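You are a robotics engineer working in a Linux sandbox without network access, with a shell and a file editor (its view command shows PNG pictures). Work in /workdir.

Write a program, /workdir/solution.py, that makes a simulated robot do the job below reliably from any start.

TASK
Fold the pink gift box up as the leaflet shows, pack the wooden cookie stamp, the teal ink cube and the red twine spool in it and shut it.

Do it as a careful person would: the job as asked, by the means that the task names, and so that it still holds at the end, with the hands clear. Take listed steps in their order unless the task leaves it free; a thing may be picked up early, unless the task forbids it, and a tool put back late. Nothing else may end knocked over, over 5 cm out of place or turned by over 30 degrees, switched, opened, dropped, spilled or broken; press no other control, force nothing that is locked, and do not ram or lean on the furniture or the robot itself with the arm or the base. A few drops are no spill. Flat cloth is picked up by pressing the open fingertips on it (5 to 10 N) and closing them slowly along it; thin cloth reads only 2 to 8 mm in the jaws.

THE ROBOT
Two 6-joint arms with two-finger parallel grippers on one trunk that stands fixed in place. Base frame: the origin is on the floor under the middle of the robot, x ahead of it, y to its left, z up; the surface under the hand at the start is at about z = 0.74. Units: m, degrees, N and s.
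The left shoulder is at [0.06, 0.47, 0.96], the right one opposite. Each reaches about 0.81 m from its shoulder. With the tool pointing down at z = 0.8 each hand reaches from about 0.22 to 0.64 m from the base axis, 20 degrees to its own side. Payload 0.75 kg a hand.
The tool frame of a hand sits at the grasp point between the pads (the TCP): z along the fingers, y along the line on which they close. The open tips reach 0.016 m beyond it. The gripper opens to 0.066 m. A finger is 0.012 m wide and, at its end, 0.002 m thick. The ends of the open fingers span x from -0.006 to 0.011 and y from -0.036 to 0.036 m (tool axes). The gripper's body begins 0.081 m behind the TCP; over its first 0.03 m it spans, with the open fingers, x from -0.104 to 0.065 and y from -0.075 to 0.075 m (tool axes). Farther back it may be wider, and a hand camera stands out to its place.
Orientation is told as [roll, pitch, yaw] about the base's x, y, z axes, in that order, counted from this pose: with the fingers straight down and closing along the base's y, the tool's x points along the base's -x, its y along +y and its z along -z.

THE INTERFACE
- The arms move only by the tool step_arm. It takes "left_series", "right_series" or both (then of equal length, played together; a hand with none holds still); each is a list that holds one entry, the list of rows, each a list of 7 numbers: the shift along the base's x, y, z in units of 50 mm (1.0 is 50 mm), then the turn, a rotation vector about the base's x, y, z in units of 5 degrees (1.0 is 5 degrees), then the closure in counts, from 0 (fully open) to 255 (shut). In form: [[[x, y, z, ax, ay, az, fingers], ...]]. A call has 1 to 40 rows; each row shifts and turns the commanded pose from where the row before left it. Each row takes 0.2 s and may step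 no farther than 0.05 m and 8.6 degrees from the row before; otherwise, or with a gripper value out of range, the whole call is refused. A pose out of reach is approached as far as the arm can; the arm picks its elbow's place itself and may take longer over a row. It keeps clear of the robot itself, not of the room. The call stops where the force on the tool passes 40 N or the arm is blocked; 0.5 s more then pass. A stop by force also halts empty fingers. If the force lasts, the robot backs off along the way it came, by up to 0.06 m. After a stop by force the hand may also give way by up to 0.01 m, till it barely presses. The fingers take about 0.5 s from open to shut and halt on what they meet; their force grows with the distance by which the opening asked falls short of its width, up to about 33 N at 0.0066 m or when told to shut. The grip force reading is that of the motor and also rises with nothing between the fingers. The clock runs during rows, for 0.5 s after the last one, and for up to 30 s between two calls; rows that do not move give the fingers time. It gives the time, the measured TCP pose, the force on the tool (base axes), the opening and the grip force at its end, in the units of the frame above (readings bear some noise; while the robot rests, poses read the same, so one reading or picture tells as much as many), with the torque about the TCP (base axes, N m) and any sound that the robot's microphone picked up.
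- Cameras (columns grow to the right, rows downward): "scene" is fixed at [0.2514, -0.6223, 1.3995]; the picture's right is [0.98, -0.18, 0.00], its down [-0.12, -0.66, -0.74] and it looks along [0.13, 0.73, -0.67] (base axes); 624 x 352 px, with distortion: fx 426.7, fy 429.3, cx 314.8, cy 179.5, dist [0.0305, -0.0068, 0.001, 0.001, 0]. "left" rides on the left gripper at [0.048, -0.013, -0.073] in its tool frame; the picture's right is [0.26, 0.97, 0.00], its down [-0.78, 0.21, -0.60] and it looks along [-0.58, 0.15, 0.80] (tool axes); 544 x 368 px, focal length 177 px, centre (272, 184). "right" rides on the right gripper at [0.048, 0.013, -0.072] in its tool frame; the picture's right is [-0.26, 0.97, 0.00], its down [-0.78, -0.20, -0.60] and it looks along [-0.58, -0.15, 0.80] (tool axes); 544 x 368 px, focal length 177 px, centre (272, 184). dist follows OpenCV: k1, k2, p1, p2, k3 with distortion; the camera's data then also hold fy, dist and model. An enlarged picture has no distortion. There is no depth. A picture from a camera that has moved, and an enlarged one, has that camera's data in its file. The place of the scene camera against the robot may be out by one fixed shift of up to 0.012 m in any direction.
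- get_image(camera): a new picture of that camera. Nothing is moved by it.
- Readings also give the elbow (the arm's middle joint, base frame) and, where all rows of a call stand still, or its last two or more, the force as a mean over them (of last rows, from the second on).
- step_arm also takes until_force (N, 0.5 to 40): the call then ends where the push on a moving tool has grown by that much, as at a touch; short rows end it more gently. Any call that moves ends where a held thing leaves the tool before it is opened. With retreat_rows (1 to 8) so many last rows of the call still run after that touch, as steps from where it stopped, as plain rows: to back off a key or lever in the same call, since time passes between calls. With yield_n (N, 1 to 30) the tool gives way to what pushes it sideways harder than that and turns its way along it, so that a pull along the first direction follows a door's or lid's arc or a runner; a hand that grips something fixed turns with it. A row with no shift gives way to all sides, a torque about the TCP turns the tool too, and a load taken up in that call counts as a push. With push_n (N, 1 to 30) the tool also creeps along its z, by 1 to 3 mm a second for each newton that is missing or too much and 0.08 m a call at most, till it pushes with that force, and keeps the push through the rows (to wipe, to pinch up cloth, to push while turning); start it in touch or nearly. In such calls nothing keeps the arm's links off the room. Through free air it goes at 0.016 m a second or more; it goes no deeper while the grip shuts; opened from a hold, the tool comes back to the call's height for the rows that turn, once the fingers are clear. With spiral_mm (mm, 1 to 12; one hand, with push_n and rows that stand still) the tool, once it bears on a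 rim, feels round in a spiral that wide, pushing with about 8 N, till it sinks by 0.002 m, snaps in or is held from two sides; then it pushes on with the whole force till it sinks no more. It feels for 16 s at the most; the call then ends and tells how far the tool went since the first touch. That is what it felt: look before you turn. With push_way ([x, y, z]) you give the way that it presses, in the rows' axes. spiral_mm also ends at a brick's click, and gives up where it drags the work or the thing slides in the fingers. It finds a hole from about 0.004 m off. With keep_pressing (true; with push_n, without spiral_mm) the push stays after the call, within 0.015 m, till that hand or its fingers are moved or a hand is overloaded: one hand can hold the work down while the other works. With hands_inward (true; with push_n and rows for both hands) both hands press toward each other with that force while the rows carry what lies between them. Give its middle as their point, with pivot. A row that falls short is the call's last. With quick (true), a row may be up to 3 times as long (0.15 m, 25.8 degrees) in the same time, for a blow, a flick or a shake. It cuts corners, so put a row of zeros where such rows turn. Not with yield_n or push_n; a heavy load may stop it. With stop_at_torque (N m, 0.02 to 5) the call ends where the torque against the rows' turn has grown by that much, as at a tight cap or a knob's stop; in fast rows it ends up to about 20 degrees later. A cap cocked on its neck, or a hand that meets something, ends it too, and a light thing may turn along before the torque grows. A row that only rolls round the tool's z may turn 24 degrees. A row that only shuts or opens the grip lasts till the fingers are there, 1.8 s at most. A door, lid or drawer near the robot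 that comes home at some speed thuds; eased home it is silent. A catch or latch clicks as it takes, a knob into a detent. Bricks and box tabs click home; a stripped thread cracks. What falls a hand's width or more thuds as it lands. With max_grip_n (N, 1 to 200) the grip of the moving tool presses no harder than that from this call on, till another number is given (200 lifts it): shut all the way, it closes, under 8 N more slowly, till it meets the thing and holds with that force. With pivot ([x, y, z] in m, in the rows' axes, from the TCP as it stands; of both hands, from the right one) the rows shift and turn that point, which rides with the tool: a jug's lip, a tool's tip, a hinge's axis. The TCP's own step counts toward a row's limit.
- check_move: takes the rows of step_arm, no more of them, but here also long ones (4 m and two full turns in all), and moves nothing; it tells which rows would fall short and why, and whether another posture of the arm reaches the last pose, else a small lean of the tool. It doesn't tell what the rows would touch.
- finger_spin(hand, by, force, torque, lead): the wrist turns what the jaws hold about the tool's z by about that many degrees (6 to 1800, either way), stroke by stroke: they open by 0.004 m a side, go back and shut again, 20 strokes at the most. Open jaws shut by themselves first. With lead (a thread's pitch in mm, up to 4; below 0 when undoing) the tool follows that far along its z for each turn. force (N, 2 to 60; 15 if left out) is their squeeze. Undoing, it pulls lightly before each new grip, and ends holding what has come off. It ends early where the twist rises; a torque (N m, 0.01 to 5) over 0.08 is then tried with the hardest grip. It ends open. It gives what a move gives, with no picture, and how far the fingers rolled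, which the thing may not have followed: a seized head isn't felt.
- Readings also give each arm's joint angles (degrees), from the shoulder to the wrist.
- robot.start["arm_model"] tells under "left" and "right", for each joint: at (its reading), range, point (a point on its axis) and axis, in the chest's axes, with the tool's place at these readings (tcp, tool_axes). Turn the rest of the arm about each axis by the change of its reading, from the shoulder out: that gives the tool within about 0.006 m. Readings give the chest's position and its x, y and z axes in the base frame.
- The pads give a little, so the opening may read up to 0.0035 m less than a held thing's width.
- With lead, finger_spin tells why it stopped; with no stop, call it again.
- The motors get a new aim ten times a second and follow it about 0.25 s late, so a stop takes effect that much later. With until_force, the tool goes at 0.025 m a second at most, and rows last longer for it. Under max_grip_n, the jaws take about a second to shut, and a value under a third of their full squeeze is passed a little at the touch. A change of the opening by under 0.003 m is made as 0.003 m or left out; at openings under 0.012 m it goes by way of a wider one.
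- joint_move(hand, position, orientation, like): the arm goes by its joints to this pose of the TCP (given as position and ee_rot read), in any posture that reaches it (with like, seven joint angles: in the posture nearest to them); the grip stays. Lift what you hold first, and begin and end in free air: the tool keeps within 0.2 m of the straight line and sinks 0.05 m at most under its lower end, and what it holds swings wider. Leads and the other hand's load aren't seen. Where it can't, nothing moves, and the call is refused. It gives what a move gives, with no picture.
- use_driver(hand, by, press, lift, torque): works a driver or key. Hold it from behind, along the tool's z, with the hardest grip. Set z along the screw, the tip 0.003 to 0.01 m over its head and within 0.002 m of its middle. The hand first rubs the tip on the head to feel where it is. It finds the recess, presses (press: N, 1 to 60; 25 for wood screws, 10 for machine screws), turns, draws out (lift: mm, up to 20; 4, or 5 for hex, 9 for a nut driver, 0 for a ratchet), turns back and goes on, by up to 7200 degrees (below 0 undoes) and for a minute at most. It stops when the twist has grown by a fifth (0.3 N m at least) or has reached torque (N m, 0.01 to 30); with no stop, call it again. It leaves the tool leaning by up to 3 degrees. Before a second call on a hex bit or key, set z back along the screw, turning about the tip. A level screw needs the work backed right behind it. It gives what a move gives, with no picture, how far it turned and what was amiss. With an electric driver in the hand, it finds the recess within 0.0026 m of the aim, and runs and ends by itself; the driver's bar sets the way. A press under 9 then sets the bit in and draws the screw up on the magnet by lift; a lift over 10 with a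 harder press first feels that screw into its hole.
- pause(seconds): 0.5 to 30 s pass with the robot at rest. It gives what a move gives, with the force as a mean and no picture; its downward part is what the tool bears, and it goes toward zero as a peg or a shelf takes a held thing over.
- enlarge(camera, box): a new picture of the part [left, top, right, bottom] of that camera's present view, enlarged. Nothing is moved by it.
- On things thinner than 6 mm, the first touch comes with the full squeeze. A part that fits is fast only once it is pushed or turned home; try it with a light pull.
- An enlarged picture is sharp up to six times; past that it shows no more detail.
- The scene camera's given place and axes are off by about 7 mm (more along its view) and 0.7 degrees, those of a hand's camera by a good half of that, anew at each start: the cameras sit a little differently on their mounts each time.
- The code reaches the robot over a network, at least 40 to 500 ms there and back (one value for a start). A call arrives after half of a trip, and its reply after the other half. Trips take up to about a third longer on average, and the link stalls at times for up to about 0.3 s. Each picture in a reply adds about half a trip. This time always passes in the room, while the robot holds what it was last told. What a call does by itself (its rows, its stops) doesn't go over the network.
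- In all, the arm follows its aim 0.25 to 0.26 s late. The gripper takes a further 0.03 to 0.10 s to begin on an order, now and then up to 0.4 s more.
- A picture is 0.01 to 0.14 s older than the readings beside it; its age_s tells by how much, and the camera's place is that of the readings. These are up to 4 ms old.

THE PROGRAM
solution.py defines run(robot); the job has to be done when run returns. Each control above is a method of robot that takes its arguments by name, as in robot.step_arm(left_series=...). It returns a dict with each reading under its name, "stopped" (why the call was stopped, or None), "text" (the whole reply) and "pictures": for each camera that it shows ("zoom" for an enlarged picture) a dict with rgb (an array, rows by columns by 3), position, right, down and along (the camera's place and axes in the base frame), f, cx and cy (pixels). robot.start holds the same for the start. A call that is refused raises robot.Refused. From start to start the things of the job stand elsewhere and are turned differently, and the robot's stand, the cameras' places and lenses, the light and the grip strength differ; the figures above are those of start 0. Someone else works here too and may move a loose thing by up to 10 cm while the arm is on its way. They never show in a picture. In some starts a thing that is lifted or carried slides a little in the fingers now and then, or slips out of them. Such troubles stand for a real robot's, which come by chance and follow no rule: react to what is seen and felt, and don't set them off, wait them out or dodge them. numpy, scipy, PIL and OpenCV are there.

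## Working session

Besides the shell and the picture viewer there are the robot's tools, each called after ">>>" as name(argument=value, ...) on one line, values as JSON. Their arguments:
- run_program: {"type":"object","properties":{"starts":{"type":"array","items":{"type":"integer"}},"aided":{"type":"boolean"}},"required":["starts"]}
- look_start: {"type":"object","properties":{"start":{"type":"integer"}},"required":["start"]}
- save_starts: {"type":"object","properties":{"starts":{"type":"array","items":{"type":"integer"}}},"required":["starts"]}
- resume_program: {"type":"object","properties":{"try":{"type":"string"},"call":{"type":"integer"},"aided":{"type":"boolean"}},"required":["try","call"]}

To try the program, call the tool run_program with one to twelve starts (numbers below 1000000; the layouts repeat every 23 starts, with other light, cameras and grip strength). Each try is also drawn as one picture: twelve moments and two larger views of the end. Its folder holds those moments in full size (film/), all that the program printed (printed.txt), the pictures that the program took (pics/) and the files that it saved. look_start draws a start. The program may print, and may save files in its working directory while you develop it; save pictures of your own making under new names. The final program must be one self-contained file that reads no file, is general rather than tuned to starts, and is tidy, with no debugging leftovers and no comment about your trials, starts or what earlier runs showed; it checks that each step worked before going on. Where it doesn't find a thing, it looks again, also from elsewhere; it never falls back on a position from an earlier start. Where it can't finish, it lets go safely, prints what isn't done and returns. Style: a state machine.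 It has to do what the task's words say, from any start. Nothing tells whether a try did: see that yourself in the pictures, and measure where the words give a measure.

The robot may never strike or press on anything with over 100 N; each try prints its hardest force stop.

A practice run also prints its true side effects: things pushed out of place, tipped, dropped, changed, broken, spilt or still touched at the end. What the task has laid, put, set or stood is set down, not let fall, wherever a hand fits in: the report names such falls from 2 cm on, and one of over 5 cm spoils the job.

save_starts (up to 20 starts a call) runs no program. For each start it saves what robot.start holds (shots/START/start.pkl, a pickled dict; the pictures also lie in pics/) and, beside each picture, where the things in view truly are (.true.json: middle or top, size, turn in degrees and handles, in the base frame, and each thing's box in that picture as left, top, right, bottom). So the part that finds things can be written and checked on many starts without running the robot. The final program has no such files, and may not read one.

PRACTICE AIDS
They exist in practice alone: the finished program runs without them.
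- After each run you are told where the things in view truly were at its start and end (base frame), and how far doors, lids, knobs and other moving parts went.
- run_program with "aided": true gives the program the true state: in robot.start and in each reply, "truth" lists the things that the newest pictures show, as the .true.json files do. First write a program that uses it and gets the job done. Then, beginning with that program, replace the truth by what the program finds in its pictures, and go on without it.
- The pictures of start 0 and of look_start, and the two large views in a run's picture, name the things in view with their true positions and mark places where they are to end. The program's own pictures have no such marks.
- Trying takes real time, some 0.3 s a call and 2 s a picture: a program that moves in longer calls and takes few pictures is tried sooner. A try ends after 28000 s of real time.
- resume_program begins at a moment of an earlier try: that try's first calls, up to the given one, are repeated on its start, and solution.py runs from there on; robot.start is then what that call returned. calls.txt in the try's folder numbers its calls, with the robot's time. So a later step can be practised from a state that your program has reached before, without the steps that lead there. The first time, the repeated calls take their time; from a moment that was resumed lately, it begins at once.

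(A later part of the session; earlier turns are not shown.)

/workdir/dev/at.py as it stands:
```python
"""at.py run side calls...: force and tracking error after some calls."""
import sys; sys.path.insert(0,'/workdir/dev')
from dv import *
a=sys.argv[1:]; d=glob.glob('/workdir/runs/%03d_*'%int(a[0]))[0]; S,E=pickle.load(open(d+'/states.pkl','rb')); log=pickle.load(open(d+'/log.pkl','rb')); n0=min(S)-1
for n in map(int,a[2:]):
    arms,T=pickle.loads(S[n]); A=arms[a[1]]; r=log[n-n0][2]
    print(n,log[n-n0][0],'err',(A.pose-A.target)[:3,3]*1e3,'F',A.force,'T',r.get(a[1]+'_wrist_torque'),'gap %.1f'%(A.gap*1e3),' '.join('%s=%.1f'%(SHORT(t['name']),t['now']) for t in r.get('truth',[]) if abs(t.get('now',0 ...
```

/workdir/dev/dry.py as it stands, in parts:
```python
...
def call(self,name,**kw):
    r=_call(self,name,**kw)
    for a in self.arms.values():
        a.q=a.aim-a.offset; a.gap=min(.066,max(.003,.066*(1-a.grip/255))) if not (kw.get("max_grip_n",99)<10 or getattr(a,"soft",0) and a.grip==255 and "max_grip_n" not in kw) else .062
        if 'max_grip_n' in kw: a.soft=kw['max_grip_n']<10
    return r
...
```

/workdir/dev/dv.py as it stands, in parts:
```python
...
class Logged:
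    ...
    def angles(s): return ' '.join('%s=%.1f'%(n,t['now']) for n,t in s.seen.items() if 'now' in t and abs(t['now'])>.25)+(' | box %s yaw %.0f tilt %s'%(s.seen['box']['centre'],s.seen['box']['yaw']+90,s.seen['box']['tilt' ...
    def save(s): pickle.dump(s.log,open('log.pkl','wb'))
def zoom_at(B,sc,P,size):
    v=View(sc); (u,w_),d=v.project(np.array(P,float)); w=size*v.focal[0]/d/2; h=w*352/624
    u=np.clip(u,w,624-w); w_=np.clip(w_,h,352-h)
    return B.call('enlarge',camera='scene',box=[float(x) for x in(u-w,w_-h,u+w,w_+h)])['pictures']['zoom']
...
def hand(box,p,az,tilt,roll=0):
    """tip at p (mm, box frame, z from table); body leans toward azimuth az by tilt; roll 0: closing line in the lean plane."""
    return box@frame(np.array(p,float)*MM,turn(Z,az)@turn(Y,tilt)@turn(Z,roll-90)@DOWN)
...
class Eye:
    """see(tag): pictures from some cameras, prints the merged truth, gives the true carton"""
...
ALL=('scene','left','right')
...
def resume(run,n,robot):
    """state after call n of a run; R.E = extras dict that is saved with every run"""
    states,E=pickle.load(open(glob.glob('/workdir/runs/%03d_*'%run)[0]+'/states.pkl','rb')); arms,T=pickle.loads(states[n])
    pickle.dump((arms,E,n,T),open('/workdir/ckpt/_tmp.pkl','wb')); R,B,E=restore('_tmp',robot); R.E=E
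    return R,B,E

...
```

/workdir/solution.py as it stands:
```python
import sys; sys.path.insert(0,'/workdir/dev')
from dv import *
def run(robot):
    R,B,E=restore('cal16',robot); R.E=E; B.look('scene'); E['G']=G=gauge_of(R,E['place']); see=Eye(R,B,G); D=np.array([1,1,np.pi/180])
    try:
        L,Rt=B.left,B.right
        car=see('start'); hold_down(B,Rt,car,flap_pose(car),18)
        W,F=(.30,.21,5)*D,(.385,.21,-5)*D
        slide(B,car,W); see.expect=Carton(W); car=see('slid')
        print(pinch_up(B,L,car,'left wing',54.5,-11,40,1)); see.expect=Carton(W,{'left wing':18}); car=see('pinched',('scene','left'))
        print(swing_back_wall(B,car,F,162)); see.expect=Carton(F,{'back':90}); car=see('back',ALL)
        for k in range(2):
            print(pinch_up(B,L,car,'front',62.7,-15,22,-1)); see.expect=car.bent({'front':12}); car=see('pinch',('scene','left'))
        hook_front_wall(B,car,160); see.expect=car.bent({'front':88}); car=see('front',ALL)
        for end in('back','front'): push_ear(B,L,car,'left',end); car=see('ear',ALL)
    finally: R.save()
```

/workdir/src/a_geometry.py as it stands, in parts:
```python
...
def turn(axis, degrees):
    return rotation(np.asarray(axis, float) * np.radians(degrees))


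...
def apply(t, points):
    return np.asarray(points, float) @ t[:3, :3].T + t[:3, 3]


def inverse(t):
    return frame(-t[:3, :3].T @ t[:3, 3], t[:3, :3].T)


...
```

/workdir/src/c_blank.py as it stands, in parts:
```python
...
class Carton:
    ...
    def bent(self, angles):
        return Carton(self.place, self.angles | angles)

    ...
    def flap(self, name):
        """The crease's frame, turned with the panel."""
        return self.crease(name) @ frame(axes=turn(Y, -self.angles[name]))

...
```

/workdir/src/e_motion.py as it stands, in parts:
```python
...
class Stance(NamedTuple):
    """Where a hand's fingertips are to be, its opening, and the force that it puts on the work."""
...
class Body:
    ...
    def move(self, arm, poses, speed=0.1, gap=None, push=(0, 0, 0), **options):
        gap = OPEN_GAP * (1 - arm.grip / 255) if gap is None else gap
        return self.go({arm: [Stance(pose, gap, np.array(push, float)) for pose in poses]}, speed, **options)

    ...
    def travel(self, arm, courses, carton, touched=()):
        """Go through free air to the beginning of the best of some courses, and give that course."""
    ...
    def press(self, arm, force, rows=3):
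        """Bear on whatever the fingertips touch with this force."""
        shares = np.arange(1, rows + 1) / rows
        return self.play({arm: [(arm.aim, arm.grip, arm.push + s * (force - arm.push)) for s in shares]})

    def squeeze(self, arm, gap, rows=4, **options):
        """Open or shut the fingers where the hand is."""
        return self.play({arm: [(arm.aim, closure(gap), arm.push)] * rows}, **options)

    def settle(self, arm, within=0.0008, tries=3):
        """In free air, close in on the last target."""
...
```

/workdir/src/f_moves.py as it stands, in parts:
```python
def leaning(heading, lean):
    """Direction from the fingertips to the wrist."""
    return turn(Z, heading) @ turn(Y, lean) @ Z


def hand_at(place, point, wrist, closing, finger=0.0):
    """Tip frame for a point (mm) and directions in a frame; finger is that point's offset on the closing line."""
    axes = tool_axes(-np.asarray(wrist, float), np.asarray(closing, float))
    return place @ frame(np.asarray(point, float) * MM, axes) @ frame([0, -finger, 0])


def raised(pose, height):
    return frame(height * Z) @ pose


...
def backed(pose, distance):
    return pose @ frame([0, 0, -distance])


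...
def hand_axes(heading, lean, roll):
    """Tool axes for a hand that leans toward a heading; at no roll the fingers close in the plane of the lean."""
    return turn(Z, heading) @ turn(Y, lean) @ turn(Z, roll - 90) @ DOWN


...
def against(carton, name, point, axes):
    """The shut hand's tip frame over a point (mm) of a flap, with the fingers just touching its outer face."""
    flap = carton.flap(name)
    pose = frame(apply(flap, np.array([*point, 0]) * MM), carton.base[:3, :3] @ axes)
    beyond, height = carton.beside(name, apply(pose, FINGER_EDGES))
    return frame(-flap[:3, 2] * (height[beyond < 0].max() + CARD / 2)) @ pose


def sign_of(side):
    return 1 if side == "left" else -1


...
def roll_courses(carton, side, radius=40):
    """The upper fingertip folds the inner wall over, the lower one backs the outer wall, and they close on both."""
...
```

```bash
cd /workdir; ls runs/033_start16 runs/033_start16/film runs/033_start16/pics; cat runs/033_start16/printed.txt; sed -n 44,80p runs/033_start16/calls.txt | cut -c1-150; python3 dev/at.py 33 left 68 69 70 71 72 73 74 75 76; python3 dev/at.py 33 right 48 49 50 51 52 70 71 72 73 74 75 76
```

```text
runs/033_start16:
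calls.txt
film
film.png
log.pkl
pics
printed.txt
solution.py
states.pkl

runs/033_start16/film:
00_71s.png
01_72s.png
02_83s.png
03_107s.png
04_117s.png
05_145s.png
06_154s.png
07_173s.png
08_196s.png
09_225s.png
10_242s.png
11_262s.png

runs/033_start16/pics:
057_scene.json
057_scene.png
058_scene.json
058_scene.png
059_scene.json
059_scene.png
066_scene.json
066_scene.png
083_scene.json
083_scene.png
084_left.json
084_left.png
099_scene.json
099_scene.png
100_left.json
100_left.png
101_right.json
101_right.png
115_scene.json
115_scene.png
116_left.json
116_left.png
129_scene.json
129_scene.png
130_left.json
130_left.png
138_scene.json
138_scene.png
139_left.json
139_left.png
140_right.json
140_right.png
152_scene.json
152_scene.png
153_left.json
153_left.png
154_right.json
154_right.png
161_scene.json
161_scene.png
162_left.json
162_left.png
163_right.json
163_right.png
[45] start  |382 181 -0.8 
[51] slid  |349 199 -7.8 
True
[66] pinched Lw=19 |349 199 -7.9 
  cost 1.4 left ['left wing'] [557. 324. 802.]
True
[79] back Lbe=-5 Lw=8 Rbe=-5 |381 215 -5.9 
True
[91] pinch F=8 B=72 |382 215 -6.2 
True
[104] pinch F=12 |383 215 -6.0 
[113] front lid=7 |421 198 -17.9 
  cost 1.1 left ['left back ear'] [570. 321. 785.]
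[125] ear Lbe=87 |421 198 -17.9 
  cost 23.2 left ['left front ear'] [374. 362. 720.]
  [127] stopped: stopped in row 3 (left hand): the force on the tool passed its limit at 63 N (the readings are from after the stop); the commanded pose is now the mea
  [128] stopped: stopped in row 5 (left hand): the force on the tool passed its limit at 48 N (the readings are from after the stop); the commanded pose is now the mea
[133] ear Lw=6 |424 196 -19.2 
44 72.2 s get_image
45 72.4 s get_image
46 76.5 s step_arm
47 77.6 s step_arm
48 78.6 s step_arm
49 79.8 s step_arm
50 82.5 s step_arm
51 82.6 s get_image
52 85.3 s step_arm
53 86.7 s step_arm
54 87.6 s step_arm
55 88.6 s step_arm
56 89.6 s step_arm
57 90.6 s step_arm
58 91.7 s step_arm
59 92.9 s step_arm
60 99.5 s step_arm
61 103.3 s step_arm
62 106.9 s pause
63 108.3 s step_arm
64 110.5 s step_arm
65 110.7 s get_image
66 110.8 s get_image
67 116.8 s step_arm
68 118.2 s step_arm
69 120.0 s step_arm
70 121.7 s step_arm
71 130.4 s step_arm
72 132.2 s step_arm
73 137.8 s pause
74 142.4 s step_arm
75 143.8 s step_arm
76 145.4 s step_arm
77 145.6 s get_image
78 145.8 s get_image
79 145.9 s get_image
80 152.9 s step_arm
68 step_arm err [2.42 0.73 5.03] F [-6.   1.2  3.3] T [0.08, 0.12, -0.06] gap 31.8 Llid_wing=18.8
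69 step_arm err [ 1.24 -1.17  4.35] F [-16.4   2.4   4.4] T [-0.08, -0.2, 0.12] gap 2.0 Llid_wing=42.5
70 step_arm err [ 1.48 -1.73  4.68] F [-16.8   1.6   3.5] T [-0.05, -0.14, 0.08] gap 2.0 Llid_wing=42.7
71 step_arm err [1.52 6.96 1.8 ] F [1.6 6.9 8. ] T [-0.35, -0.03, 0.14] gap 2.0 Llid_wing=-2.8
72 step_arm err [6.06 7.85 5.92] F [ 1.1  8.4 12.4] T [-0.72, -0.35, 0.27] gap 3.7 Llid_wing=-2.1 Rback_ear=-6.8 Lback_ear=-6.8
73 pause err [3.92 7.84 3.07] F [0.2 8.8 9.8] T [-0.65, -0.23, 0.02] gap 3.7 Llid_wing=-2.3 Rback_ear=-17.7 Lback_ear=-17.7
74 step_arm err [3.47 5.65 1.54] F [ 1.2  3.9 -4.6] T [0.03, -0.14, -0.12] gap 1.8 Llid_wing=10.6 Rback_ear=-5.3 Lback_ear=-5.3 lid=4.4
75 step_arm err [2.24 0.17 2.06] F [ 3.3  1.8 -4.2] T [-0.04, 0.09, -0.09] gap 24.8 Llid_wing=8.5 Rback_ear=-5.3 Lback_ear=-5.3 lid=6.1
76 step_arm err [0.24 0.61 0.75] F [-1.  -0.8 -4.4] T [0.1, -0.12, 0.09] gap 24.8 Llid_wing=8.5 Rback_ear=-5.3 Lback_ear=-5.3
48 step_arm err [2.63 3.88 8.06] F [-4.6 -6.2  9.7] T [-0.17, 0.42, 0.09] gap 66.0 
49 step_arm err [2.2  4.12 7.68] F [ 5.1  5.5 16.8] T [0.07, 0.72, -0.09] gap 65.3 
50 step_arm err [ 5.16 -2.31  7.51] F [ 2.3  2.8 13.8] T [-0.14, 0.61, 0.07] gap 65.5 
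51 get_image err [ 5.16 -2.31  7.51] F [ 2.3  2.8 13.8] T None gap 65.5 
52 step_arm err [ 5.06 -2.38  7.63] F [ 2.3  2.5 13.9] T [-0.16, 0.54, 0.03] gap 65.5 
70 step_arm err [ 4.78 -2.6   7.56] F [ 1.2 -0.1 13.9] T [-0.05, 0.46, -0.03] gap 65.5 Llid_wing=42.7
71 step_arm err [-10.27   6.52   7.05] F [-1.2  0.4 23. ] T [0.03, 0.87, 0.05] gap 66.0 Llid_wing=-2.8
72 step_arm err [-10.16   6.41   7.05] F [-0.9  1.5 21.9] T [-0.07, 0.94, 0.03] gap 66.0 Llid_wing=-2.1 Rback_ear=-6.8 Lback_ear=-6.8
73 pause err [-10.17   6.31   7.05] F [-2.1  0.9 22.6] T [-0.09, 0.9, 0.06] gap 66.0 Llid_wing=-2.3 Rback_ear=-17.7 Lback_ear=-17.7
74 step_arm err [-10.27   6.33   7.06] F [-2.3  0.5 22. ] T [-0.09, 0.91, 0.01] gap 66.0 Llid_wing=10.6 Rback_ear=-5.3 Lback_ear=-5.3 lid=4.4
75 step_arm err [-10.27   6.33   7.06] F [-2.  1. 22.] T [-0.04, 0.89, 0.04] gap 66.0 Llid_wing=8.5 Rback_ear=-5.3 Lback_ear=-5.3 lid=6.1
76 step_arm err [-10.27   6.33   7.06] F [-1.7 -0.3 22. ] T [-0.03, 0.86, 0.01] gap 66.0 Llid_wing=8.5 Rback_ear=-5.3 Lback_ear=-5.3
```

View /workdir/start0/pics/000_scene.png

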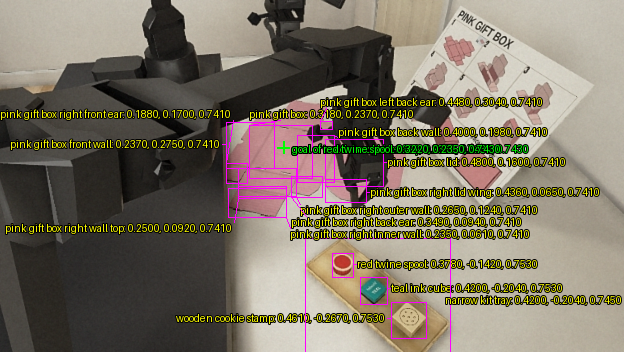

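```bash
cd /workdir
cat runs/030_start16/solution.py; cat runs/030_start16/printed.txt; cat runs/031_start16/solution.py; cat runs/031_start16/printed.txt; tail -22 runs/029_start16/solution.py
```

```text
import sys; sys.path.insert(0,'/workdir/dev')
from dv import *
def run(robot):
    R,B,E=resume(29,219,robot); G,sc=E['G'],E['sc']; see=Eye(R,B,G); grasp=E['grasp']
    try:
        L,Rt=B.left,B.right; side='right'; s=-1
        car=see('start',ALL); chain=[f'{side} {n}' for n in('outer','top','inner')]
        under,curl=curl_course(car,side)
        B.travel(Rt,[under+curl],car,chain); print('cost',B.cost)
        level=L.target; pivot=car.base@frame([0,-s*.0933,0])
        B.move(L,[pivot@frame(axes=turn(X,s*10))@inverse(pivot)@level],.03,gap=0); see('tilted',ALL)
        B.go({Rt:under[1:2]},.06); B.settle(Rt); B.go({Rt:under[2:]},.04); see('under',('scene','right'))
        B.move(L,[level],.03,gap=0,push=-8*Z); see('level',('scene','right'))
        for part in(curl[:3],curl[3:5],curl[5:]):
            B.go({Rt:part},.04); see('',('scene','right'))
        B.call('pause',seconds=4); B.go({Rt:curl[3:-1][::-1]},.05)
        B.move(Rt,[frame(car.base[:3,1]*s*.04+.03*Z)@Rt.target]); car=see('released',ALL)
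    finally: R.save()
[222] start F=88 B=71 Lfe=78 Lbe=82 Lw=14 Rfe=78 Rbe=78 |367 108 1.0 
cost 0.5407075324393933
[227] tilted Lo=7 |366 109 -0.8 tilt8
[234] under  |366 109 -0.8 tilt8
[237] level Lo=1 Ro=9 Rt=4 Ri=4 |366 109 1.2 
[240]  Rfe=80 Ro=29 Rt=12 Ri=10 |367 108 1.0 
[243]  Rfe=88 Rbe=82 Ro=70 Rt=8 Ri=7 |367 109 1.0 
[246]  Ro=90 Rt=44 Ri=13 |367 108 1.0 
[252] released Rfe=86 Rbe=78 Ro=50 Rt=23 Ri=1 |367 108 0.8 
import sys; sys.path.insert(0,'/workdir/dev')
from dv import *
def run(robot):
    R,B,E=resume(30,252,robot); G,sc=E['G'],E['sc']; see=Eye(R,B,G); grasp=E['grasp']
    try:
        L,Rt=B.left,B.right; side='right'; s=-1
        car=see('start',ALL); chain=[f'{side} {n}' for n in('outer','top','inner','front ear','back ear')]
        B.move(Rt,[raised(frame(-.06*Y)@Rt.target,.04)])
        see.expect=goal=Carton([.365,.06,-.1],car.angles); H=goal.base@inverse(car.base)@L.target
        B.move(L,[raised(L.target,.002),raised(H,.002),H],.05,gap=0); B.press(L,-8*Z); car=see('moved')
        c=B.travel(Rt,roll_courses(car,side),car,chain); print('cost',B.cost)
        B.go({Rt:c[1:2]},.06); B.settle(Rt)
        for part in(c[2:8],c[8:10],c[10:12],c[12:14],c[14:16],c[16:]):
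            B.go({Rt:part},.04); see((Rt.gap,Rt.force),('scene','right'))
        B.squeeze(Rt,0,6,max_grip_n=200); see(('shut',Rt.gap),('scene','right')); zoom_at(B,sc,apply(car.base,[0,s*.07,.03]),.25)
        B.call('pause',seconds=4); B.squeeze(Rt,.04,4); see('open',('scene','right'))
    finally: R.save()
[255] start F=89 B=71 Lfe=78 Lbe=82 Lw=14 Rfe=86 Rbe=78 Ro=50 Rt=23 |367 108 0.8 
[259] moved  |363 59 -7.0 
cost 0.01833204208082633
[267] (0.0658, array([ -3.9, -10.1,   3.5])) Rfe=90 Rbe=100 Ro=90 Rt=61 Ri=13 |362 59 -7.1 
[270] (0.048, array([-4.3, -9.6,  6.5])) Rbe=98 Rt=52 Ri=48 |362 59 -7.1 
[273] (0.041, array([ -5.2, -11.6,   8.4])) Rbe=94 Rt=40 Ri=80 |362 59 -7.0 
[276] (0.0325, array([ -6.4, -13.2,  13.3])) Rbe=92 Rt=29 Ri=101 |363 60 -6.9 
[279] (0.0293, array([-4.2, -7.8, 14.3])) Rbe=89 Rt=26 Ri=109 |363 60 -6.9 
[282] (0.0288, array([-4. , -7.7, 13.9]))  |363 60 -6.9 
[285] ('shut', 0.0288) B=73 |363 60 -6.9 
[290] open B=75 Rt=33 Ri=106 |363 60 -6.9 
        name=f'{side} {end} ear'
        c=B.travel(arm,ear_courses(car,side,end),car,[name]); print(name,'cost %.2f'%B.cost)
        B.go({arm:c[1:2]},.08); B.settle(arm)
        B.go({arm:c[2:9]},.04); see('',('scene',B.other(arm).side))
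        B.call('pause',seconds=4); B.go({arm:c[9:]},.04)
        return see('done',ALL)
    try:
        L,Rt=B.left,B.right
        car=see('start',ALL)
        hold_down(B,Rt,car,hand_at(car.base,(0,-170,3),leaning(-115,30),-X),18)
        car=ear(L,car,'left','back'); car=ear(L,car,'left','front')
        B.move(Rt,[raised(Rt.target,.05)]); B.park(Rt,car); car=see('free',ALL)
        c=B.travel(L,grip_courses(car,'left',42),car,['front']); B.go({L:c[1:]},.06); B.settle(L); B.squeeze(L,0,7,max_grip_n=25)
        E['grasp']=grasp=inverse(car.flap('front'))@L.target
        car=see(('grip',L.gap))
        see.expect=goal=Carton([.365,.105,0],car.angles|{'front':89})
        B.move(L,[raised(car.bent({'front':89}).flap('front')@grasp,.003),raised(goal.flap('front')@grasp,.003),goal.flap('front')@grasp],.06,gap=0)
        B.press(L,-10*Z)
        car=see('moved',ALL)
        car=ear(Rt,car,'right','back'); car=ear(Rt,car,'right','front')
        B.park(Rt,car); car=see('free',ALL,True)
    finally: R.save()
```

```bash
cd /workdir; cat >> src/f_moves.py <<'E'


def lid_courses(carton):
    """The left hand's fingers reach over the left wing, one on each face, as far as the lid."""
    for pitch, hand in product((10, 22), (1, -1)):
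        pose = hand_at(carton.flap("lid"), (48, 55, 0), turn(Z, -pitch) @ Y, hand * Z)
        yield [Stance(backed(pose, 0.1), 0.05), Stance(pose, 0.05)]
E
cat > solution.py <<'E'
import sys; sys.path.insert(0,'/workdir/dev')
from dv import *
def run(robot):
    R,B,E=resume(31,259,robot); G,sc=E['G'],E['sc']; see=Eye(R,B,G)
    try:
        L,Rt=B.left,B.right; side='right'; s=-1
        car=see('start',ALL); chain=[f'{side} {n}' for n in('outer','top','inner','front ear','back ear')]
        B.press(L,0*Z); B.squeeze(L,.03,3); B.move(L,[backed(L.target,.06)]); car=see('free',ALL)
        c=B.travel(L,lid_courses(car),car,['lid','left wing']); B.go({L:c[1:]},.06); B.settle(L); B.squeeze(L,0,7,max_grip_n=30)
        grasp=inverse(car.flap('lid'))@L.target; see(('grip',L.gap),ALL)
        B.press(L,-8*Z)
        B.move(L,[car.bent({'back':a,'lid':l}).flap('lid')@grasp for a,l in np.linspace((car.angles['back'],car.angles['lid']),(91,-2),4)],.03,gap=0,push=-8*Z)
        see.expect=car.bent({'back':90}); car=see('upright',ALL)
        c=B.travel(Rt,roll_courses(car,side),car,chain); print('cost',B.cost)
        B.go({Rt:c[1:2]},.06); B.settle(Rt)
        for part in(c[2:8],c[8:10],c[10:12],c[12:14],c[14:16],c[16:]):
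            B.go({Rt:part},.04); see((Rt.gap,Rt.force),('scene','right'))
        B.squeeze(Rt,0,6,max_grip_n=200); see(('shut',Rt.gap),ALL); zoom_at(B,sc,apply(car.base,[0,s*.07,.03]),.25)
        B.call('pause',seconds=4); B.squeeze(Rt,.04,4); see('open',ALL)
    finally: R.save()
E
python3 dev/dry.py
```

```text
cost 0.4007451225543936
dry ok 0.2s rows 139
```

>>> resume_program(try="031_start16", call=259, aided=true)

```text
start 16: the program ran to its end; ended at 478 s after 56 calls; force stops 0; side effects: gift box lid is still touched; gift box right inner is still touched; gift box left dust is still touched; picture: runs/034_start16/film.png
truly, at the start (base frame, m): pink gift box middle [0.382, 0.183, 0.741], turned -91.0 degrees; wooden cookie stamp middle [0.462, -0.18, 0.753], turned 105.0 degrees; pink gift box inside top [0.386, 0.183, 0.743], turned -91.0 degrees; teal ink cube middle [0.389, -0.199, 0.753], turned 105.0 degrees; red twine spool middle [0.317, -0.219, 0.753], turned 105.0 degrees; pink gift box front wall middle [0.292, 0.184, 0.741], turned to 0.0 degrees (shut 90.0, open 0.0); narrow kit tray middle [0.389, -0.199, 0.745], turned 105.0 degrees; pink gift box right front ear middle [0.292, 0.068, 0.741], turned to -0.0 degrees (shut 90.0, open 0.0); pink gift box right outer wall middle [0.381, 0.058, 0.741], turned to -0.0 degrees (shut 90.0, open 0.0); pink gift box right wall top middle [0.38, 0.023, 0.741], turned to 0.0 degrees (shut 90.0, open 0.0); pink gift box back wall middle [0.473, 0.182, 0.741], turned to -0.0 degrees (shut 90.0, open 0.0); pink gift box left front ear middle [0.294, 0.3, 0.741], turned to -0.0 degrees (shut 90.0, open 0.0); pink gift box right inner wall middle [0.38, -0.011, 0.741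], turned to 0.0 degrees (shut 90.0, open 0.0); pink gift box right back ear middle [0.47, 0.066, 0.741], turned to 0.0 degrees (shut 90.0, open 0.0); pink gift box left outer wall middle [0.383, 0.308, 0.741], turned to -0.0 degrees (shut 90.0, open 0.0); pink gift box left wall top middle [0.384, 0.343, 0.741], turned to 0.0 degrees (shut 90.0, open 0.0)
truly, at the end (base frame, m): pink gift box middle [0.363, 0.061, 0.741], turned -97.0 degrees; wooden cookie stamp middle [0.462, -0.18, 0.753], turned 105.0 degrees; pink gift box inside top [0.366, 0.06, 0.743], turned -97.0 degrees; teal ink cube middle [0.389, -0.199, 0.753], turned 105.0 degrees; red twine spool middle [0.317, -0.219, 0.753], turned 105.0 degrees; pink gift box right outer wall middle [0.351, -0.033, 0.773], turned to 88.8 degrees (shut 90.0, open 0.0); pink gift box right inner wall middle [0.353, -0.014, 0.781], turned to 104.7 degrees (shut 90.0, open 0.0); pink gift box right wall top middle [0.351, -0.031, 0.807], turned to 49.8 degrees (shut 90.0, open 0.0); pink gift box right front ear middle [0.314, -0.024, 0.775], turned to 89.3 degrees (shut 90.0, open 0.0); pink gift box left lid wing middle [0.432, 0.158, 0.863], turned to 8.6 degrees (shut 90.0, open 0.0); pink gift box right back ear middle [0.385, -0.033, 0.772], turned to 89.4 degrees (shut 90.0, open 0.0); pink gift box lid middle [0.423, 0.053, 0.862], turned to 0.4 degrees (shut 90.0, open 0.0); pink gift box left back ear middle [0.407, 0.15, 0.772], turned to 81.7 degrees (shut 90.0, open 0.0); pink gift box right lid wing middle [0.41, -0.051, 0.863], turned to 0.8 degrees (shut 90.0, open 0.0); pink gift box front wall middle [0.299, 0.068, 0.772], turned to 81.7 degrees (shut 90.0, open 0.0); pink gift box back wall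 middle [0.422, 0.053, 0.773], turned to 88.9 degrees (shut 90.0, open 0.0)
truly, parts that move: pink gift box front wall turns from 90 (shut) to 0 (open) degrees: 0 at the start, 0 to 89.2 on the way, 81.7 at the end; pink gift box right front ear turns from 90 (shut) to 0 (open) degrees: -0 at the start, -0 to 97.7 on the way, 89.3 at the end; pink gift box right outer wall turns from 90 (shut) to 0 (open) degrees: -0 at the start, -0 to 90.5 on the way, 88.8 at the end; pink gift box right wall top turns from 90 (shut) to 0 (open) degrees: 0 at the start, 0 to 67.5 on the way, 49.8 at the end; pink gift box back wall turns from 90 (shut) to 0 (open) degrees: -0 at the start, -0 to 89 on the way, 88.9 at the end; pink gift box left front ear turns from 90 (shut) to 0 (open) degrees: -0 at the start, -0 to 77.6 on the way, 77.5 at the end; pink gift box right inner wall turns from 90 (shut) to 0 (open) degrees: 0 at the start, 0 to 122.5 on the way, 104.7 at the end; pink gift box right back ear turns from 90 (shut) to 0 (open) degrees: 0 at the start, 0 to 90 on the way, 89.4 at the end
[262] start F=89 B=71 Lfe=78 Lbe=82 Lw=14 Rfe=85 Ro=48 Rt=23 |363 59 -7.0 
[268] free F=81 |363 57 -7.0 
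[277] ('grip', 0.0018) Lw=8 Rbe=78 |363 57 -7.3 
[282] upright B=88 |362 57 -7.1 
cost 0.07204206304374516
[290] (0.0658, array([ -4.7, -10. ,   3.4])) F=77 Rfe=96 Rbe=90 Ro=90 Rt=60 Ri=13 |362 57 -7.0 
[293] (0.0478, array([-4.5, -8.9,  5.2])) Rt=68 Ri=30 |362 57 -7.0 
[296] (0.0408, array([-4. , -7.9,  5.7])) Rt=60 Ri=61 |362 58 -7.0 
[299] (0.0305, array([-4.5, -9.8,  8.2])) Rfe=94 Rt=54 Ri=87 |362 59 -7.2 
[302] (0.0192, array([-3.9, -7.8,  8.9])) F=79 Rfe=89 Rt=50 Ri=108 |362 59 -7.5 
[305] (0.014, array([-1.1, -4.1,  9.1])) Rt=52 Ri=116 |362 60 -7.5 
[309] ('shut', 0.008) F=81 Rt=57 Ri=122 |362 60 -7.5 
[315] open Ro=89 Rt=50 Ri=105 |362 59 -7.1
```

```bash
cd /workdir; cat >> src/f_moves.py <<'E'


def nudge_courses(carton, side):
    """The shut fingertips push the front wall upright from outside."""
    s = sign_of(side)
    for heading, lean, roll in product((130, 160), (15, 30), (0, 180)):
        axes = hand_axes(s * heading, lean, roll + 180 - s * heading)
        poses = [against(carton.bent({"front": angle}), "front", (45, -s * 25), axes) for angle in (62, 80, 96)]
        yield [Stance(pose, 0) for pose in (raised(poses[0], 0.04), *poses)]
E
cat > solution.py <<'E'
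import sys; sys.path.insert(0,'/workdir/dev')
from dv import *
def run(robot):
    R,B,E=resume(34,309,robot); G,sc=E['G'],E['sc']; see=Eye(R,B,G)
    try:
        L,Rt=B.left,B.right; side='right'; s=-1
        car=see('start',ALL)
        B.press(L,0*Z); B.squeeze(L,.04,3); B.move(L,[backed(L.target,.1)]); car=see('free',ALL)
        c=B.travel(L,nudge_courses(car,'left'),car,['front']); print(B.cost); B.go({L:c[1:2]},.06); B.settle(L)
        B.go({L:c[2:]},.03); print(R.log[-1][2]['text']); see(('nudged',L.force,Rt.gap),ALL)
        B.squeeze(Rt,.014,3); see('relaxed',ALL);  B.squeeze(Rt,0,4); print(R.log[-1][2]['text'][-300:]); see(('shut',Rt.gap),ALL)
        zoom_at(B,sc,apply(car.base,[0,s*.07,.03]),.25)
        B.call('pause',seconds=4); B.squeeze(Rt,.04,4); see('open',ALL)
    finally: R.save()
E
python3 dev/dry.py
```

```text
  cost 0.7 left ['front'] [268.  97. 812.]
0.7254694364581065


dry ok 0.2s rows 75
```

>>> resume_program(try="034_start16", call=309, aided=true)

```text
start 16: the program ran to its end; ended at 504 s after 33 calls; force stops 0; side effects: gift box right inner is still touched; picture: runs/035_start16/film.png
truly, at the start (base frame, m): pink gift box middle [0.382, 0.183, 0.741], turned -91.0 degrees; wooden cookie stamp middle [0.462, -0.18, 0.753], turned 105.0 degrees; pink gift box inside top [0.386, 0.183, 0.743], turned -91.0 degrees; teal ink cube middle [0.389, -0.199, 0.753], turned 105.0 degrees; red twine spool middle [0.317, -0.219, 0.753], turned 105.0 degrees; pink gift box front wall middle [0.292, 0.184, 0.741], turned to 0.0 degrees (shut 90.0, open 0.0); narrow kit tray middle [0.389, -0.199, 0.745], turned 105.0 degrees; pink gift box right front ear middle [0.292, 0.068, 0.741], turned to -0.0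 degrees (shut 90.0, open 0.0); pink gift box right outer wall middle [0.381, 0.058, 0.741], turned to -0.0 degrees (shut 90.0, open 0.0); pink gift box right wall top middle [0.38, 0.023, 0.741], turned to 0.0 degrees (shut 90.0, open 0.0); pink gift box back wall middle [0.473, 0.182, 0.741], turned to -0.0 degrees (shut 90.0, open 0.0); pink gift box left front ear middle [0.294, 0.3, 0.741], turned to -0.0 degrees (shut 90.0, open 0.0); pink gift box right inner wall middle [0.38, -0.011, 0.741], turned to 0.0 degrees (shut 90.0, open 0.0); pink gift box right back ear middle [0.47, 0.066, 0.741], turned to 0.0 degrees (shut 90.0, open 0.0); pink gift box left outer wall middle [0.383, 0.308, 0.741], turned to -0.0 degrees (shut 90.0, open 0.0); pink gift box left wall top middle [0.384, 0.343, 0.741], turned to 0.0 degrees (shut 90.0, open 0.0)
truly, at the end (base frame, m): pink gift box middle [0.372, 0.052, 0.741], turned -102.0 degrees; wooden cookie stamp middle [0.462, -0.18, 0.753], turned 105.0 degrees; pink gift box inside top [0.375, 0.051, 0.743], turned -102.0 degrees; teal ink cube middle [0.389, -0.199, 0.753], turned 105.0 degrees; red twine spool middle [0.317, -0.219, 0.753], turned 105.0 degrees; pink gift box right inner wall middle [0.356, -0.02, 0.783], turned to 100.6 degrees (shut 90.0, open 0.0); pink gift box right outer wall middle [0.352, -0.04, 0.773], turned to 87.9 degrees (shut 90.0, open 0.0); pink gift box right wall top middle [0.352, -0.039, 0.807], turned to 48.9 degrees (shut 90.0, open 0.0); pink gift box front wall middle [0.31, 0.066, 0.772], turned to 83.0 degrees (shut 90.0, open 0.0); pink gift box right back ear middle [0.388, -0.044, 0.775], turned to 89.1 degrees (shut 90.0, open 0.0); pink gift box left front ear middle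 [0.355, 0.154, 0.775], turned to 77.4 degrees (shut 90.0, open 0.0); pink gift box back wall middle [0.433, 0.039, 0.773], turned to 82.9 degrees (shut 90.0, open 0.0); pink gift box right lid wing middle [0.421, -0.066, 0.862], turned to 0.8 degrees (shut 90.0, open 0.0); pink gift box left back ear middle [0.427, 0.136, 0.775], turned to 81.6 degrees (shut 90.0, open 0.0); pink gift box left outer wall middle [0.398, 0.174, 0.742], turned to 0.0 degrees (shut 90.0, open 0.0); pink gift box lid middle [0.443, 0.037, 0.861], turned to 0.4 degrees (shut 90.0, open 0.0)
truly, parts that move: pink gift box front wall turns from 90 (shut) to 0 (open) degrees: 0 at the start, 0 to 88.8 on the way, 83 at the end; pink gift box right front ear turns from 90 (shut) to 0 (open) degrees: -0 at the start, -0 to 97.7 on the way, 90 at the end; pink gift box right outer wall turns from 90 (shut) to 0 (open) degrees: -0 at the start, -0 to 90.5 on the way, 87.9 at the end; pink gift box right wall top turns from 90 (shut) to 0 (open) degrees: 0 at the start, 0 to 67.5 on the way, 48.9 at the end; pink gift box back wall turns from 90 (shut) to 0 (open) degrees: -0 at the start, -0 to 89 on the way, 82.9 at the end; pink gift box left front ear turns from 90 (shut) to 0 (open) degrees: -0 at the start, -0 to 77.6 on the way, 77.4 at the end; pink gift box right inner wall turns from 90 (shut) to 0 (open) degrees: 0 at the start, 0 to 122.5 on the way, 100.6 at the end; pink gift box right back ear turns from 90 (shut) to 0 (open) degrees: 0 at the start, 0 to 90 on the way, 89.1 at the end
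[312] start F=81 B=89 Lfe=78 Lbe=82 Lw=9 Rfe=90 Rbe=90 Ro=90 Rt=57 Ri=122 |362 60 -7.5 
[318] free Lw=11 Rt=59 Ri=120 |363 60 -7.7 
  cost 0.7 left ['front'] [269.  98. 812.]
0.7250247693340597
t: 492.9
left_position: [0.2958, 0.1003, 0.7993]
left_ee_rot: [-11.0, 9.2, 77.7]
left_ft_force: [-9.5, 9.9, 2.5]
left_wrist_torque: [-0.05, -0.13, 0.06]
left_finger_gap: 0.0
left_gripper_force: 25.8
left_joint angles: [58.1, 24.8, 0.0, 110.9, -3.0, 30.1, 139.1]
left_elbow: [0.155, 0.317, 1.207]
right_position: [0.3445, -0.0198, 0.7915]
right_ee_rot: [-1.2, 4.6, 172.4]
right_ft_force: [-0.3, -3.5, 8.7]
right_wrist_torque: [-0.25, 0.12, -0.28]
right_finger_gap: 0.008
right_gripper_force: 30.8
right_joint angles: [59.1, 45.4, 0.0, 71.9, -4.4, 59.8, -111.3]
right_elbow: [0.191, -0.2511, 1.128]
left joints allow a turn about the tool's z of: [130.0, -30.0]
chest position: [-0.0001, -0.0001, 0.9601]
chest axes: [[1.0, 0.0, 0.0002], [0.0, 1.0, 0.0], [-0.0002, 0.0, 1.0]]
[328] ('nudged', array([-9.5,  9.9,  2.5]), 0.008)  |369 58 -10.0 
[332] relaxed F=83 B=83 Rt=56 |371 55 -12.0 
gripper_force: 27.9
right_joint angles: [59.1, 45.9, 0.0, 72.1, -4.2, 59.6, -111.6]
right_elbow: [0.1919, -0.2499, 1.1261]
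right joints allow a turn about the tool's z of: [280.0, -60.0]
chest position: [-0.0001, -0.0001, 0.9601]
chest axes: [[1.0, 0.0, 0.0001], [0.0, 1.0, 0.0], [-0.0001, 0.0, 1.0]]
[336] ('shut', 0.0085) Rt=59 |371 56 -11.8 
[342] open Ro=88 Rt=49 Ri=101 |371 51 -12.3
```

```bash
cd /workdir; cat runs/025_start16/solution.py | tail -25; cat runs/025_start16/printed.txt; head -20 runs/029_start16/solution.py; cat runs/029_start16/printed.txt
```

```text
import sys; sys.path.insert(0,'/workdir/dev')
from dv import *
def run(robot):
    R,B,E=restore('e6',robot); G,sc=E['G'],E['sc']
    def see(t):
        B.look('scene'); print(t,brief(R)); return truth(R,G)
    try:
        L,Rt=B.left,B.right
        car=see('start')
        for k in range(2): car=see(('pinch',pinch_up(B,L,car,'front',62.7,along=-15,hand=-1)))
        hold_down(B,Rt,car,hand_at(car.base,(0,-130,3),leaning(-90,35),-X),20)
        a,b=hook_course(car.crease('front'),car.angles['front'],152,along=-5,hand=-1)
        B.travel(L,a[0].pose,OPEN_GAP,car); B.go({L:a[1:]},.08)
        for part in (b[:3],b[3:6],b[6:]):
            B.go({L:part},.04); see((L.force,(L.pose-L.target)[:3,3]*1e3))
        B.call('pause',seconds=6); print(brief(R))
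        B.go({L:b[6:-1][::-1]},.08); B.move(L,[raised(L.target,.08)]); car=see('released')
        B.move(Rt,[raised(Rt.target,.05)]); B.travel(Rt,Rt.rest_pose,OPEN_GAP,car); car=see('free')
        checkpoint('e7',R,B,G=G,sc=sc)
        for k in range(2): car=see(('pinch',pinch_up(B,L,car.bent({'right inner':0}),'right inner',61,along=-10,hand=-1)))
        for k in range(2): car=see(('pinch',pinch_up(B,L,car.bent({'left inner':0}),'left inner',61,along=10,hand=1)))
        checkpoint('e8',R,B,G=G,sc=sc)
    finally: R.save()
start Llid_wing=14 back=78 |363 217 -14.0
('pinch', True) front=8 back=78 Llid_wing=14 |364 216 -13.9
('pinch', True) front=13 back=77 Llid_wing=14 |365 215 -13.8
(array([-5.6,  0.7, -7.9]), array([-6.87,  0.93, -3.79])) Router=2 front=31 back=77 |365 216 -13.9 tilt2
(array([-9.8,  6.6,  2.6]), array([-5.77,  1.78, -2.58])) front=73 back=77 |369 216 -14.8
(array([-8.9,  4.6,  7.4]), array([-5.08, -0.  , -0.81])) front=136 Rfront_ear=-27 back=77 |371 215 -15.6
front=137 Rfront_ear=-25 back=77 Lfront_ear=-4 |375 214 -16.9
released Rfront_ear=-11 front=80 back=77 |375 214 -16.9
free front=80 back=76 Llid_wing=14 Rfront_ear=-11 |372 211 -16.8
CKPT e7 025_start16 138
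('pinch', False) Rfront_ear=-11 front=80 back=71 |344 235 -4.5
('pinch', True) Rfront_ear=-11 front=80 back=70 |346 236 -5.3
('pinch', True) Linner=7 Llid_wing=16 front=80 back=61 |347 236 -5.4
('pinch', True) Linner=11 Llid_wing=16 front=80 back=61 |347 235 -5.3
CKPT e8 025_start16 191
import sys; sys.path.insert(0,'/workdir/dev')
from dv import *
def run(robot):
    R,B,E=restore('e7',robot); R.E=E; G,sc=E['G'],E['sc']; see=Eye(R,B,G)
    def ear(arm,car,side,end):
        name=f'{side} {end} ear'
        c=B.travel(arm,ear_courses(car,side,end),car,[name]); print(name,'cost %.2f'%B.cost)
        B.go({arm:c[1:2]},.08); B.settle(arm)
        B.go({arm:c[2:9]},.04); see('',('scene',B.other(arm).side))
        B.call('pause',seconds=4); B.go({arm:c[9:]},.04)
        return see('done',ALL)
    try:
        L,Rt=B.left,B.right
        car=see('start',ALL)
        hold_down(B,Rt,car,hand_at(car.base,(0,-170,3),leaning(-115,30),-X),18)
        car=ear(L,car,'left','back'); car=ear(L,car,'left','front')
        B.move(Rt,[raised(Rt.target,.05)]); B.park(Rt,car); car=see('free',ALL)
        c=B.travel(L,grip_courses(car,'left',42),car,['front']); B.go({L:c[1:]},.06); B.settle(L); B.squeeze(L,0,7,max_grip_n=25)
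        E['grasp']=grasp=inverse(car.flap('front'))@L.target
        car=see(('grip',L.gap))
[141] start F=80 B=76 Lw=14 Rfe=-11 |372 209 -16.9 
left back ear cost 0.11
[154]  Lbe=141 |375 215 -17.2 
[159] done Lbe=82 |376 215 -17.2 
left front ear cost 0.25
[167]  F=77 B=74 Lfe=135 |377 214 -17.6 
[172] done Lfe=78 |376 214 -17.6 
[177] free  |374 209 -17.2 
[184] ('grip', 0.002)  |374 208 -17.6 
[189] moved F=89 |365 105 -0.6 
right back ear cost 0.14
[197]  Rbe=134 |367 108 1.2 
[202] done B=71 Rbe=78 |367 108 1.2 
right front ear cost 0.21
[210]  Rfe=134 |367 108 1.2 
[215] done Rfe=78 |367 108 1.2 
[219] free F=88 B=71 Lfe=78 Lbe=82 Lw=14 Rfe=78 Rbe=78 |367 108 1.1 
```

```bash
cd /workdir; cat > solution.py <<'E'
import sys; sys.path.insert(0,'/workdir/dev')
from dv import *
def run(robot):
    R,B,E=resume(29,145,robot); G,sc=E['G'],E['sc']; see=Eye(R,B,G)
    try:
        L,Rt=B.left,B.right
        car=see('start',ALL); print(Rt.push,Rt.force)
        crease=car.crease('front'); hand=-1
        def behind(angle,gap,lean=6):
            u,_,z=turn(Y,-angle)@[44,0,-2.5]
            return Stance(hand_at(crease,(u,-5,z),leaning(0,lean),hand*X,hand*gap/2),gap)
        first=behind(65,.05)
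        c=B.travel(L,[[first._replace(pose=raised(first.pose,.04)),first]],car,['front']); B.go({L:c[1:]},.06)
        for angles in((80,100,120,140),(148,),(156,),(164,),(172,)):
            B.go({L:[behind(a,np.interp(a,(80,150),(.05,.03))) for a in angles]},.04); see((angles[-1],L.force,(L.pose-L.target)[:3,3]*1e3),('scene','right'))
        B.call('pause',seconds=5); see('dwell',ALL)
        B.go({L:[behind(a,.03) for a in(150,130,110,90,75)]},.04); B.move(L,[raised(L.target,.06)]); see('released',ALL,True)
    finally: R.save()
E
sed -n 138,147p runs/029_start16/calls.txt; python3 dev/dry.py
```

```text
138 247.5 s get_image
139 247.7 s get_image
140 247.9 s get_image
141 248.1 s get_image
142 252.0 s step_arm
143 253.0 s step_arm
144 254.0 s step_arm
145 255.2 s step_arm
146 264.9 s step_arm
147 266.9 s step_arm
[  0.   0. -18.] [ 2.1  4.6 21.6]
dry ok 0.1s rows 33
```

>>> resume_program(try="029_start16", call=145, aided=true)

```text
start 16: the program ran to its end; ended at 278 s after 29 calls; force stops 0; side effects: gift box right inner is still touched; picture: runs/036_start16/film.png
truly, at the start (base frame, m): pink gift box middle [0.382, 0.183, 0.741], turned -91.0 degrees; wooden cookie stamp middle [0.462, -0.18, 0.753], turned 105.0 degrees; pink gift box inside top [0.386, 0.183, 0.743], turned -91.0 degrees; teal ink cube middle [0.389, -0.199, 0.753], turned 105.0 degrees; red twine spool middle [0.317, -0.219, 0.753], turned 105.0 degrees; pink gift box front wall middle [0.292, 0.184, 0.741], turned to 0.0 degrees (shut 90.0, open 0.0); narrow kit tray middle [0.389, -0.199, 0.745], turned 105.0 degrees; pink gift box right front ear middle [0.292, 0.068, 0.741], turned to -0.0 degrees (shut 90.0, open 0.0); pink gift box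 right outer wall middle [0.381, 0.058, 0.741], turned to -0.0 degrees (shut 90.0, open 0.0); pink gift box right wall top middle [0.38, 0.023, 0.741], turned to 0.0 degrees (shut 90.0, open 0.0); pink gift box back wall middle [0.473, 0.182, 0.741], turned to -0.0 degrees (shut 90.0, open 0.0); pink gift box left front ear middle [0.294, 0.3, 0.741], turned to -0.0 degrees (shut 90.0, open 0.0); pink gift box right inner wall middle [0.38, -0.011, 0.741], turned to 0.0 degrees (shut 90.0, open 0.0); pink gift box right back ear middle [0.47, 0.066, 0.741], turned to 0.0 degrees (shut 90.0, open 0.0); pink gift box left outer wall middle [0.383, 0.308, 0.741], turned to -0.0 degrees (shut 90.0, open 0.0); pink gift box left wall top middle [0.384, 0.343, 0.741], turned to 0.0 degrees (shut 90.0, open 0.0)
truly, at the end (base frame, m): pink gift box middle [0.384, 0.211, 0.742], turned -110.0 degrees; wooden cookie stamp middle [0.462, -0.18, 0.753], turned 105.0 degrees; pink gift box inside top [0.388, 0.21, 0.743], turned -110.0 degrees; teal ink cube middle [0.389, -0.199, 0.753], turned 105.0 degrees; red twine spool middle [0.317, -0.219, 0.753], turned 105.0 degrees; pink gift box right wall top middle [0.329, 0.061, 0.741], turned to -0.3 degrees (shut 90.0, open 0.0); pink gift box right inner wall middle [0.317, 0.029, 0.741], turned to 0.3 degrees (shut 90.0, open 0.0); pink gift box right outer wall middle [0.341, 0.094, 0.742], turned to -0.0 degrees (shut 90.0, open 0.0); pink gift box front wall middle [0.329, 0.231, 0.773], turned to 90.9 degrees (shut 90.0, open 0.0); pink gift box right back ear middle [0.407, 0.079, 0.771], turned to -1.2 degrees (shut 90.0, open 0.0); pink gift box right front ear middle [0.277, 0.131, 0.772], turned to -33.2 degrees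 (shut 90.0, open 0.0); pink gift box left front ear middle [0.354, 0.341, 0.772], turned to -33.2 degrees (shut 90.0, open 0.0); pink gift box right lid wing middle [0.432, 0.081, 0.859], turned to 0.0 degrees (shut 90.0, open 0.0); pink gift box lid middle [0.468, 0.18, 0.858], turned to 0.9 degrees (shut 90.0, open 0.0); pink gift box back wall middle [0.447, 0.188, 0.772], turned to 75.1 degrees (shut 90.0, open 0.0); pink gift box left lid wing middle [0.499, 0.28, 0.86], turned to 13.6 degrees (shut 90.0, open 0.0)
truly, parts that move: pink gift box front wall turns from 90 (shut) to 0 (open) degrees: 0 at the start, 0 to 159.4 on the way, 90.9 at the end; pink gift box right front ear turns from 90 (shut) to 0 (open) degrees: -0 at the start, -67.3 to -0 on the way, -33.2 at the end; pink gift box right outer wall turns from 90 (shut) to 0 (open) degrees: -0 at the start, -0 to 0.1 on the way, -0 at the end; pink gift box right wall top turns from 90 (shut) to 0 (open) degrees: 0 at the start, -0.3 to 0.2 on the way, -0.3 at the end; pink gift box back wall turns from 90 (shut) to 0 (open) degrees: -0 at the start, -0 to 76.4 on the way, 75.1 at the end; pink gift box left front ear turns from 90 (shut) to 0 (open) degrees: -0 at the start, -67 to -0 on the way, -33.2 at the end; pink gift box right inner wall turns from 90 (shut) to 0 (open) degrees: 0 at the start, 0 to 0.4 on the way, 0.3 at the end; pink gift box right back ear turns from 90 (shut) to 0 (open) degrees: 0 at the start, -1.2 to 0 on the way, -1.2 at the end
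[148] start F=80 B=76 Rfe=-11 |376 215 -17.3 
[  0.   0. -18.] [ 2.1  4.6 21.6]
[153] (140, array([-6.7,  4.1,  5.4]), array([-2.64, -0.24, -0.13])) F=135 |376 215 -17.5 
[156] (148, array([-6.6,  6.2,  9. ]), array([-2.83, -0.19,  1.86])) F=140 Lfe=-7 |377 214 -18.0 
[159] (156, array([-9.4,  5.8, 13.5]), array([-1.82, -0.92,  4.77])) F=144 Lfe=-16 Rfe=-18 |380 212 -18.8 
[162] (164, array([-13.1,   9.2,  24. ]), array([-2.75, -0.58,  8.42])) F=148 Lfe=-23 Rfe=-24 |380 212 -18.9 
[165] (172, array([-12.4,   8.3,  28.3]), array([-1.72, -1.04, 12.56])) F=150 Lfe=-32 Rfe=-32 |384 210 -20.4 
[169] dwell F=159 Lfe=-67 Rfe=-67 |384 210 -20.3 
[174] released F=91 B=75 Lfe=-33 Lw=14 Rfe=-33 |384 210 -20.3
```

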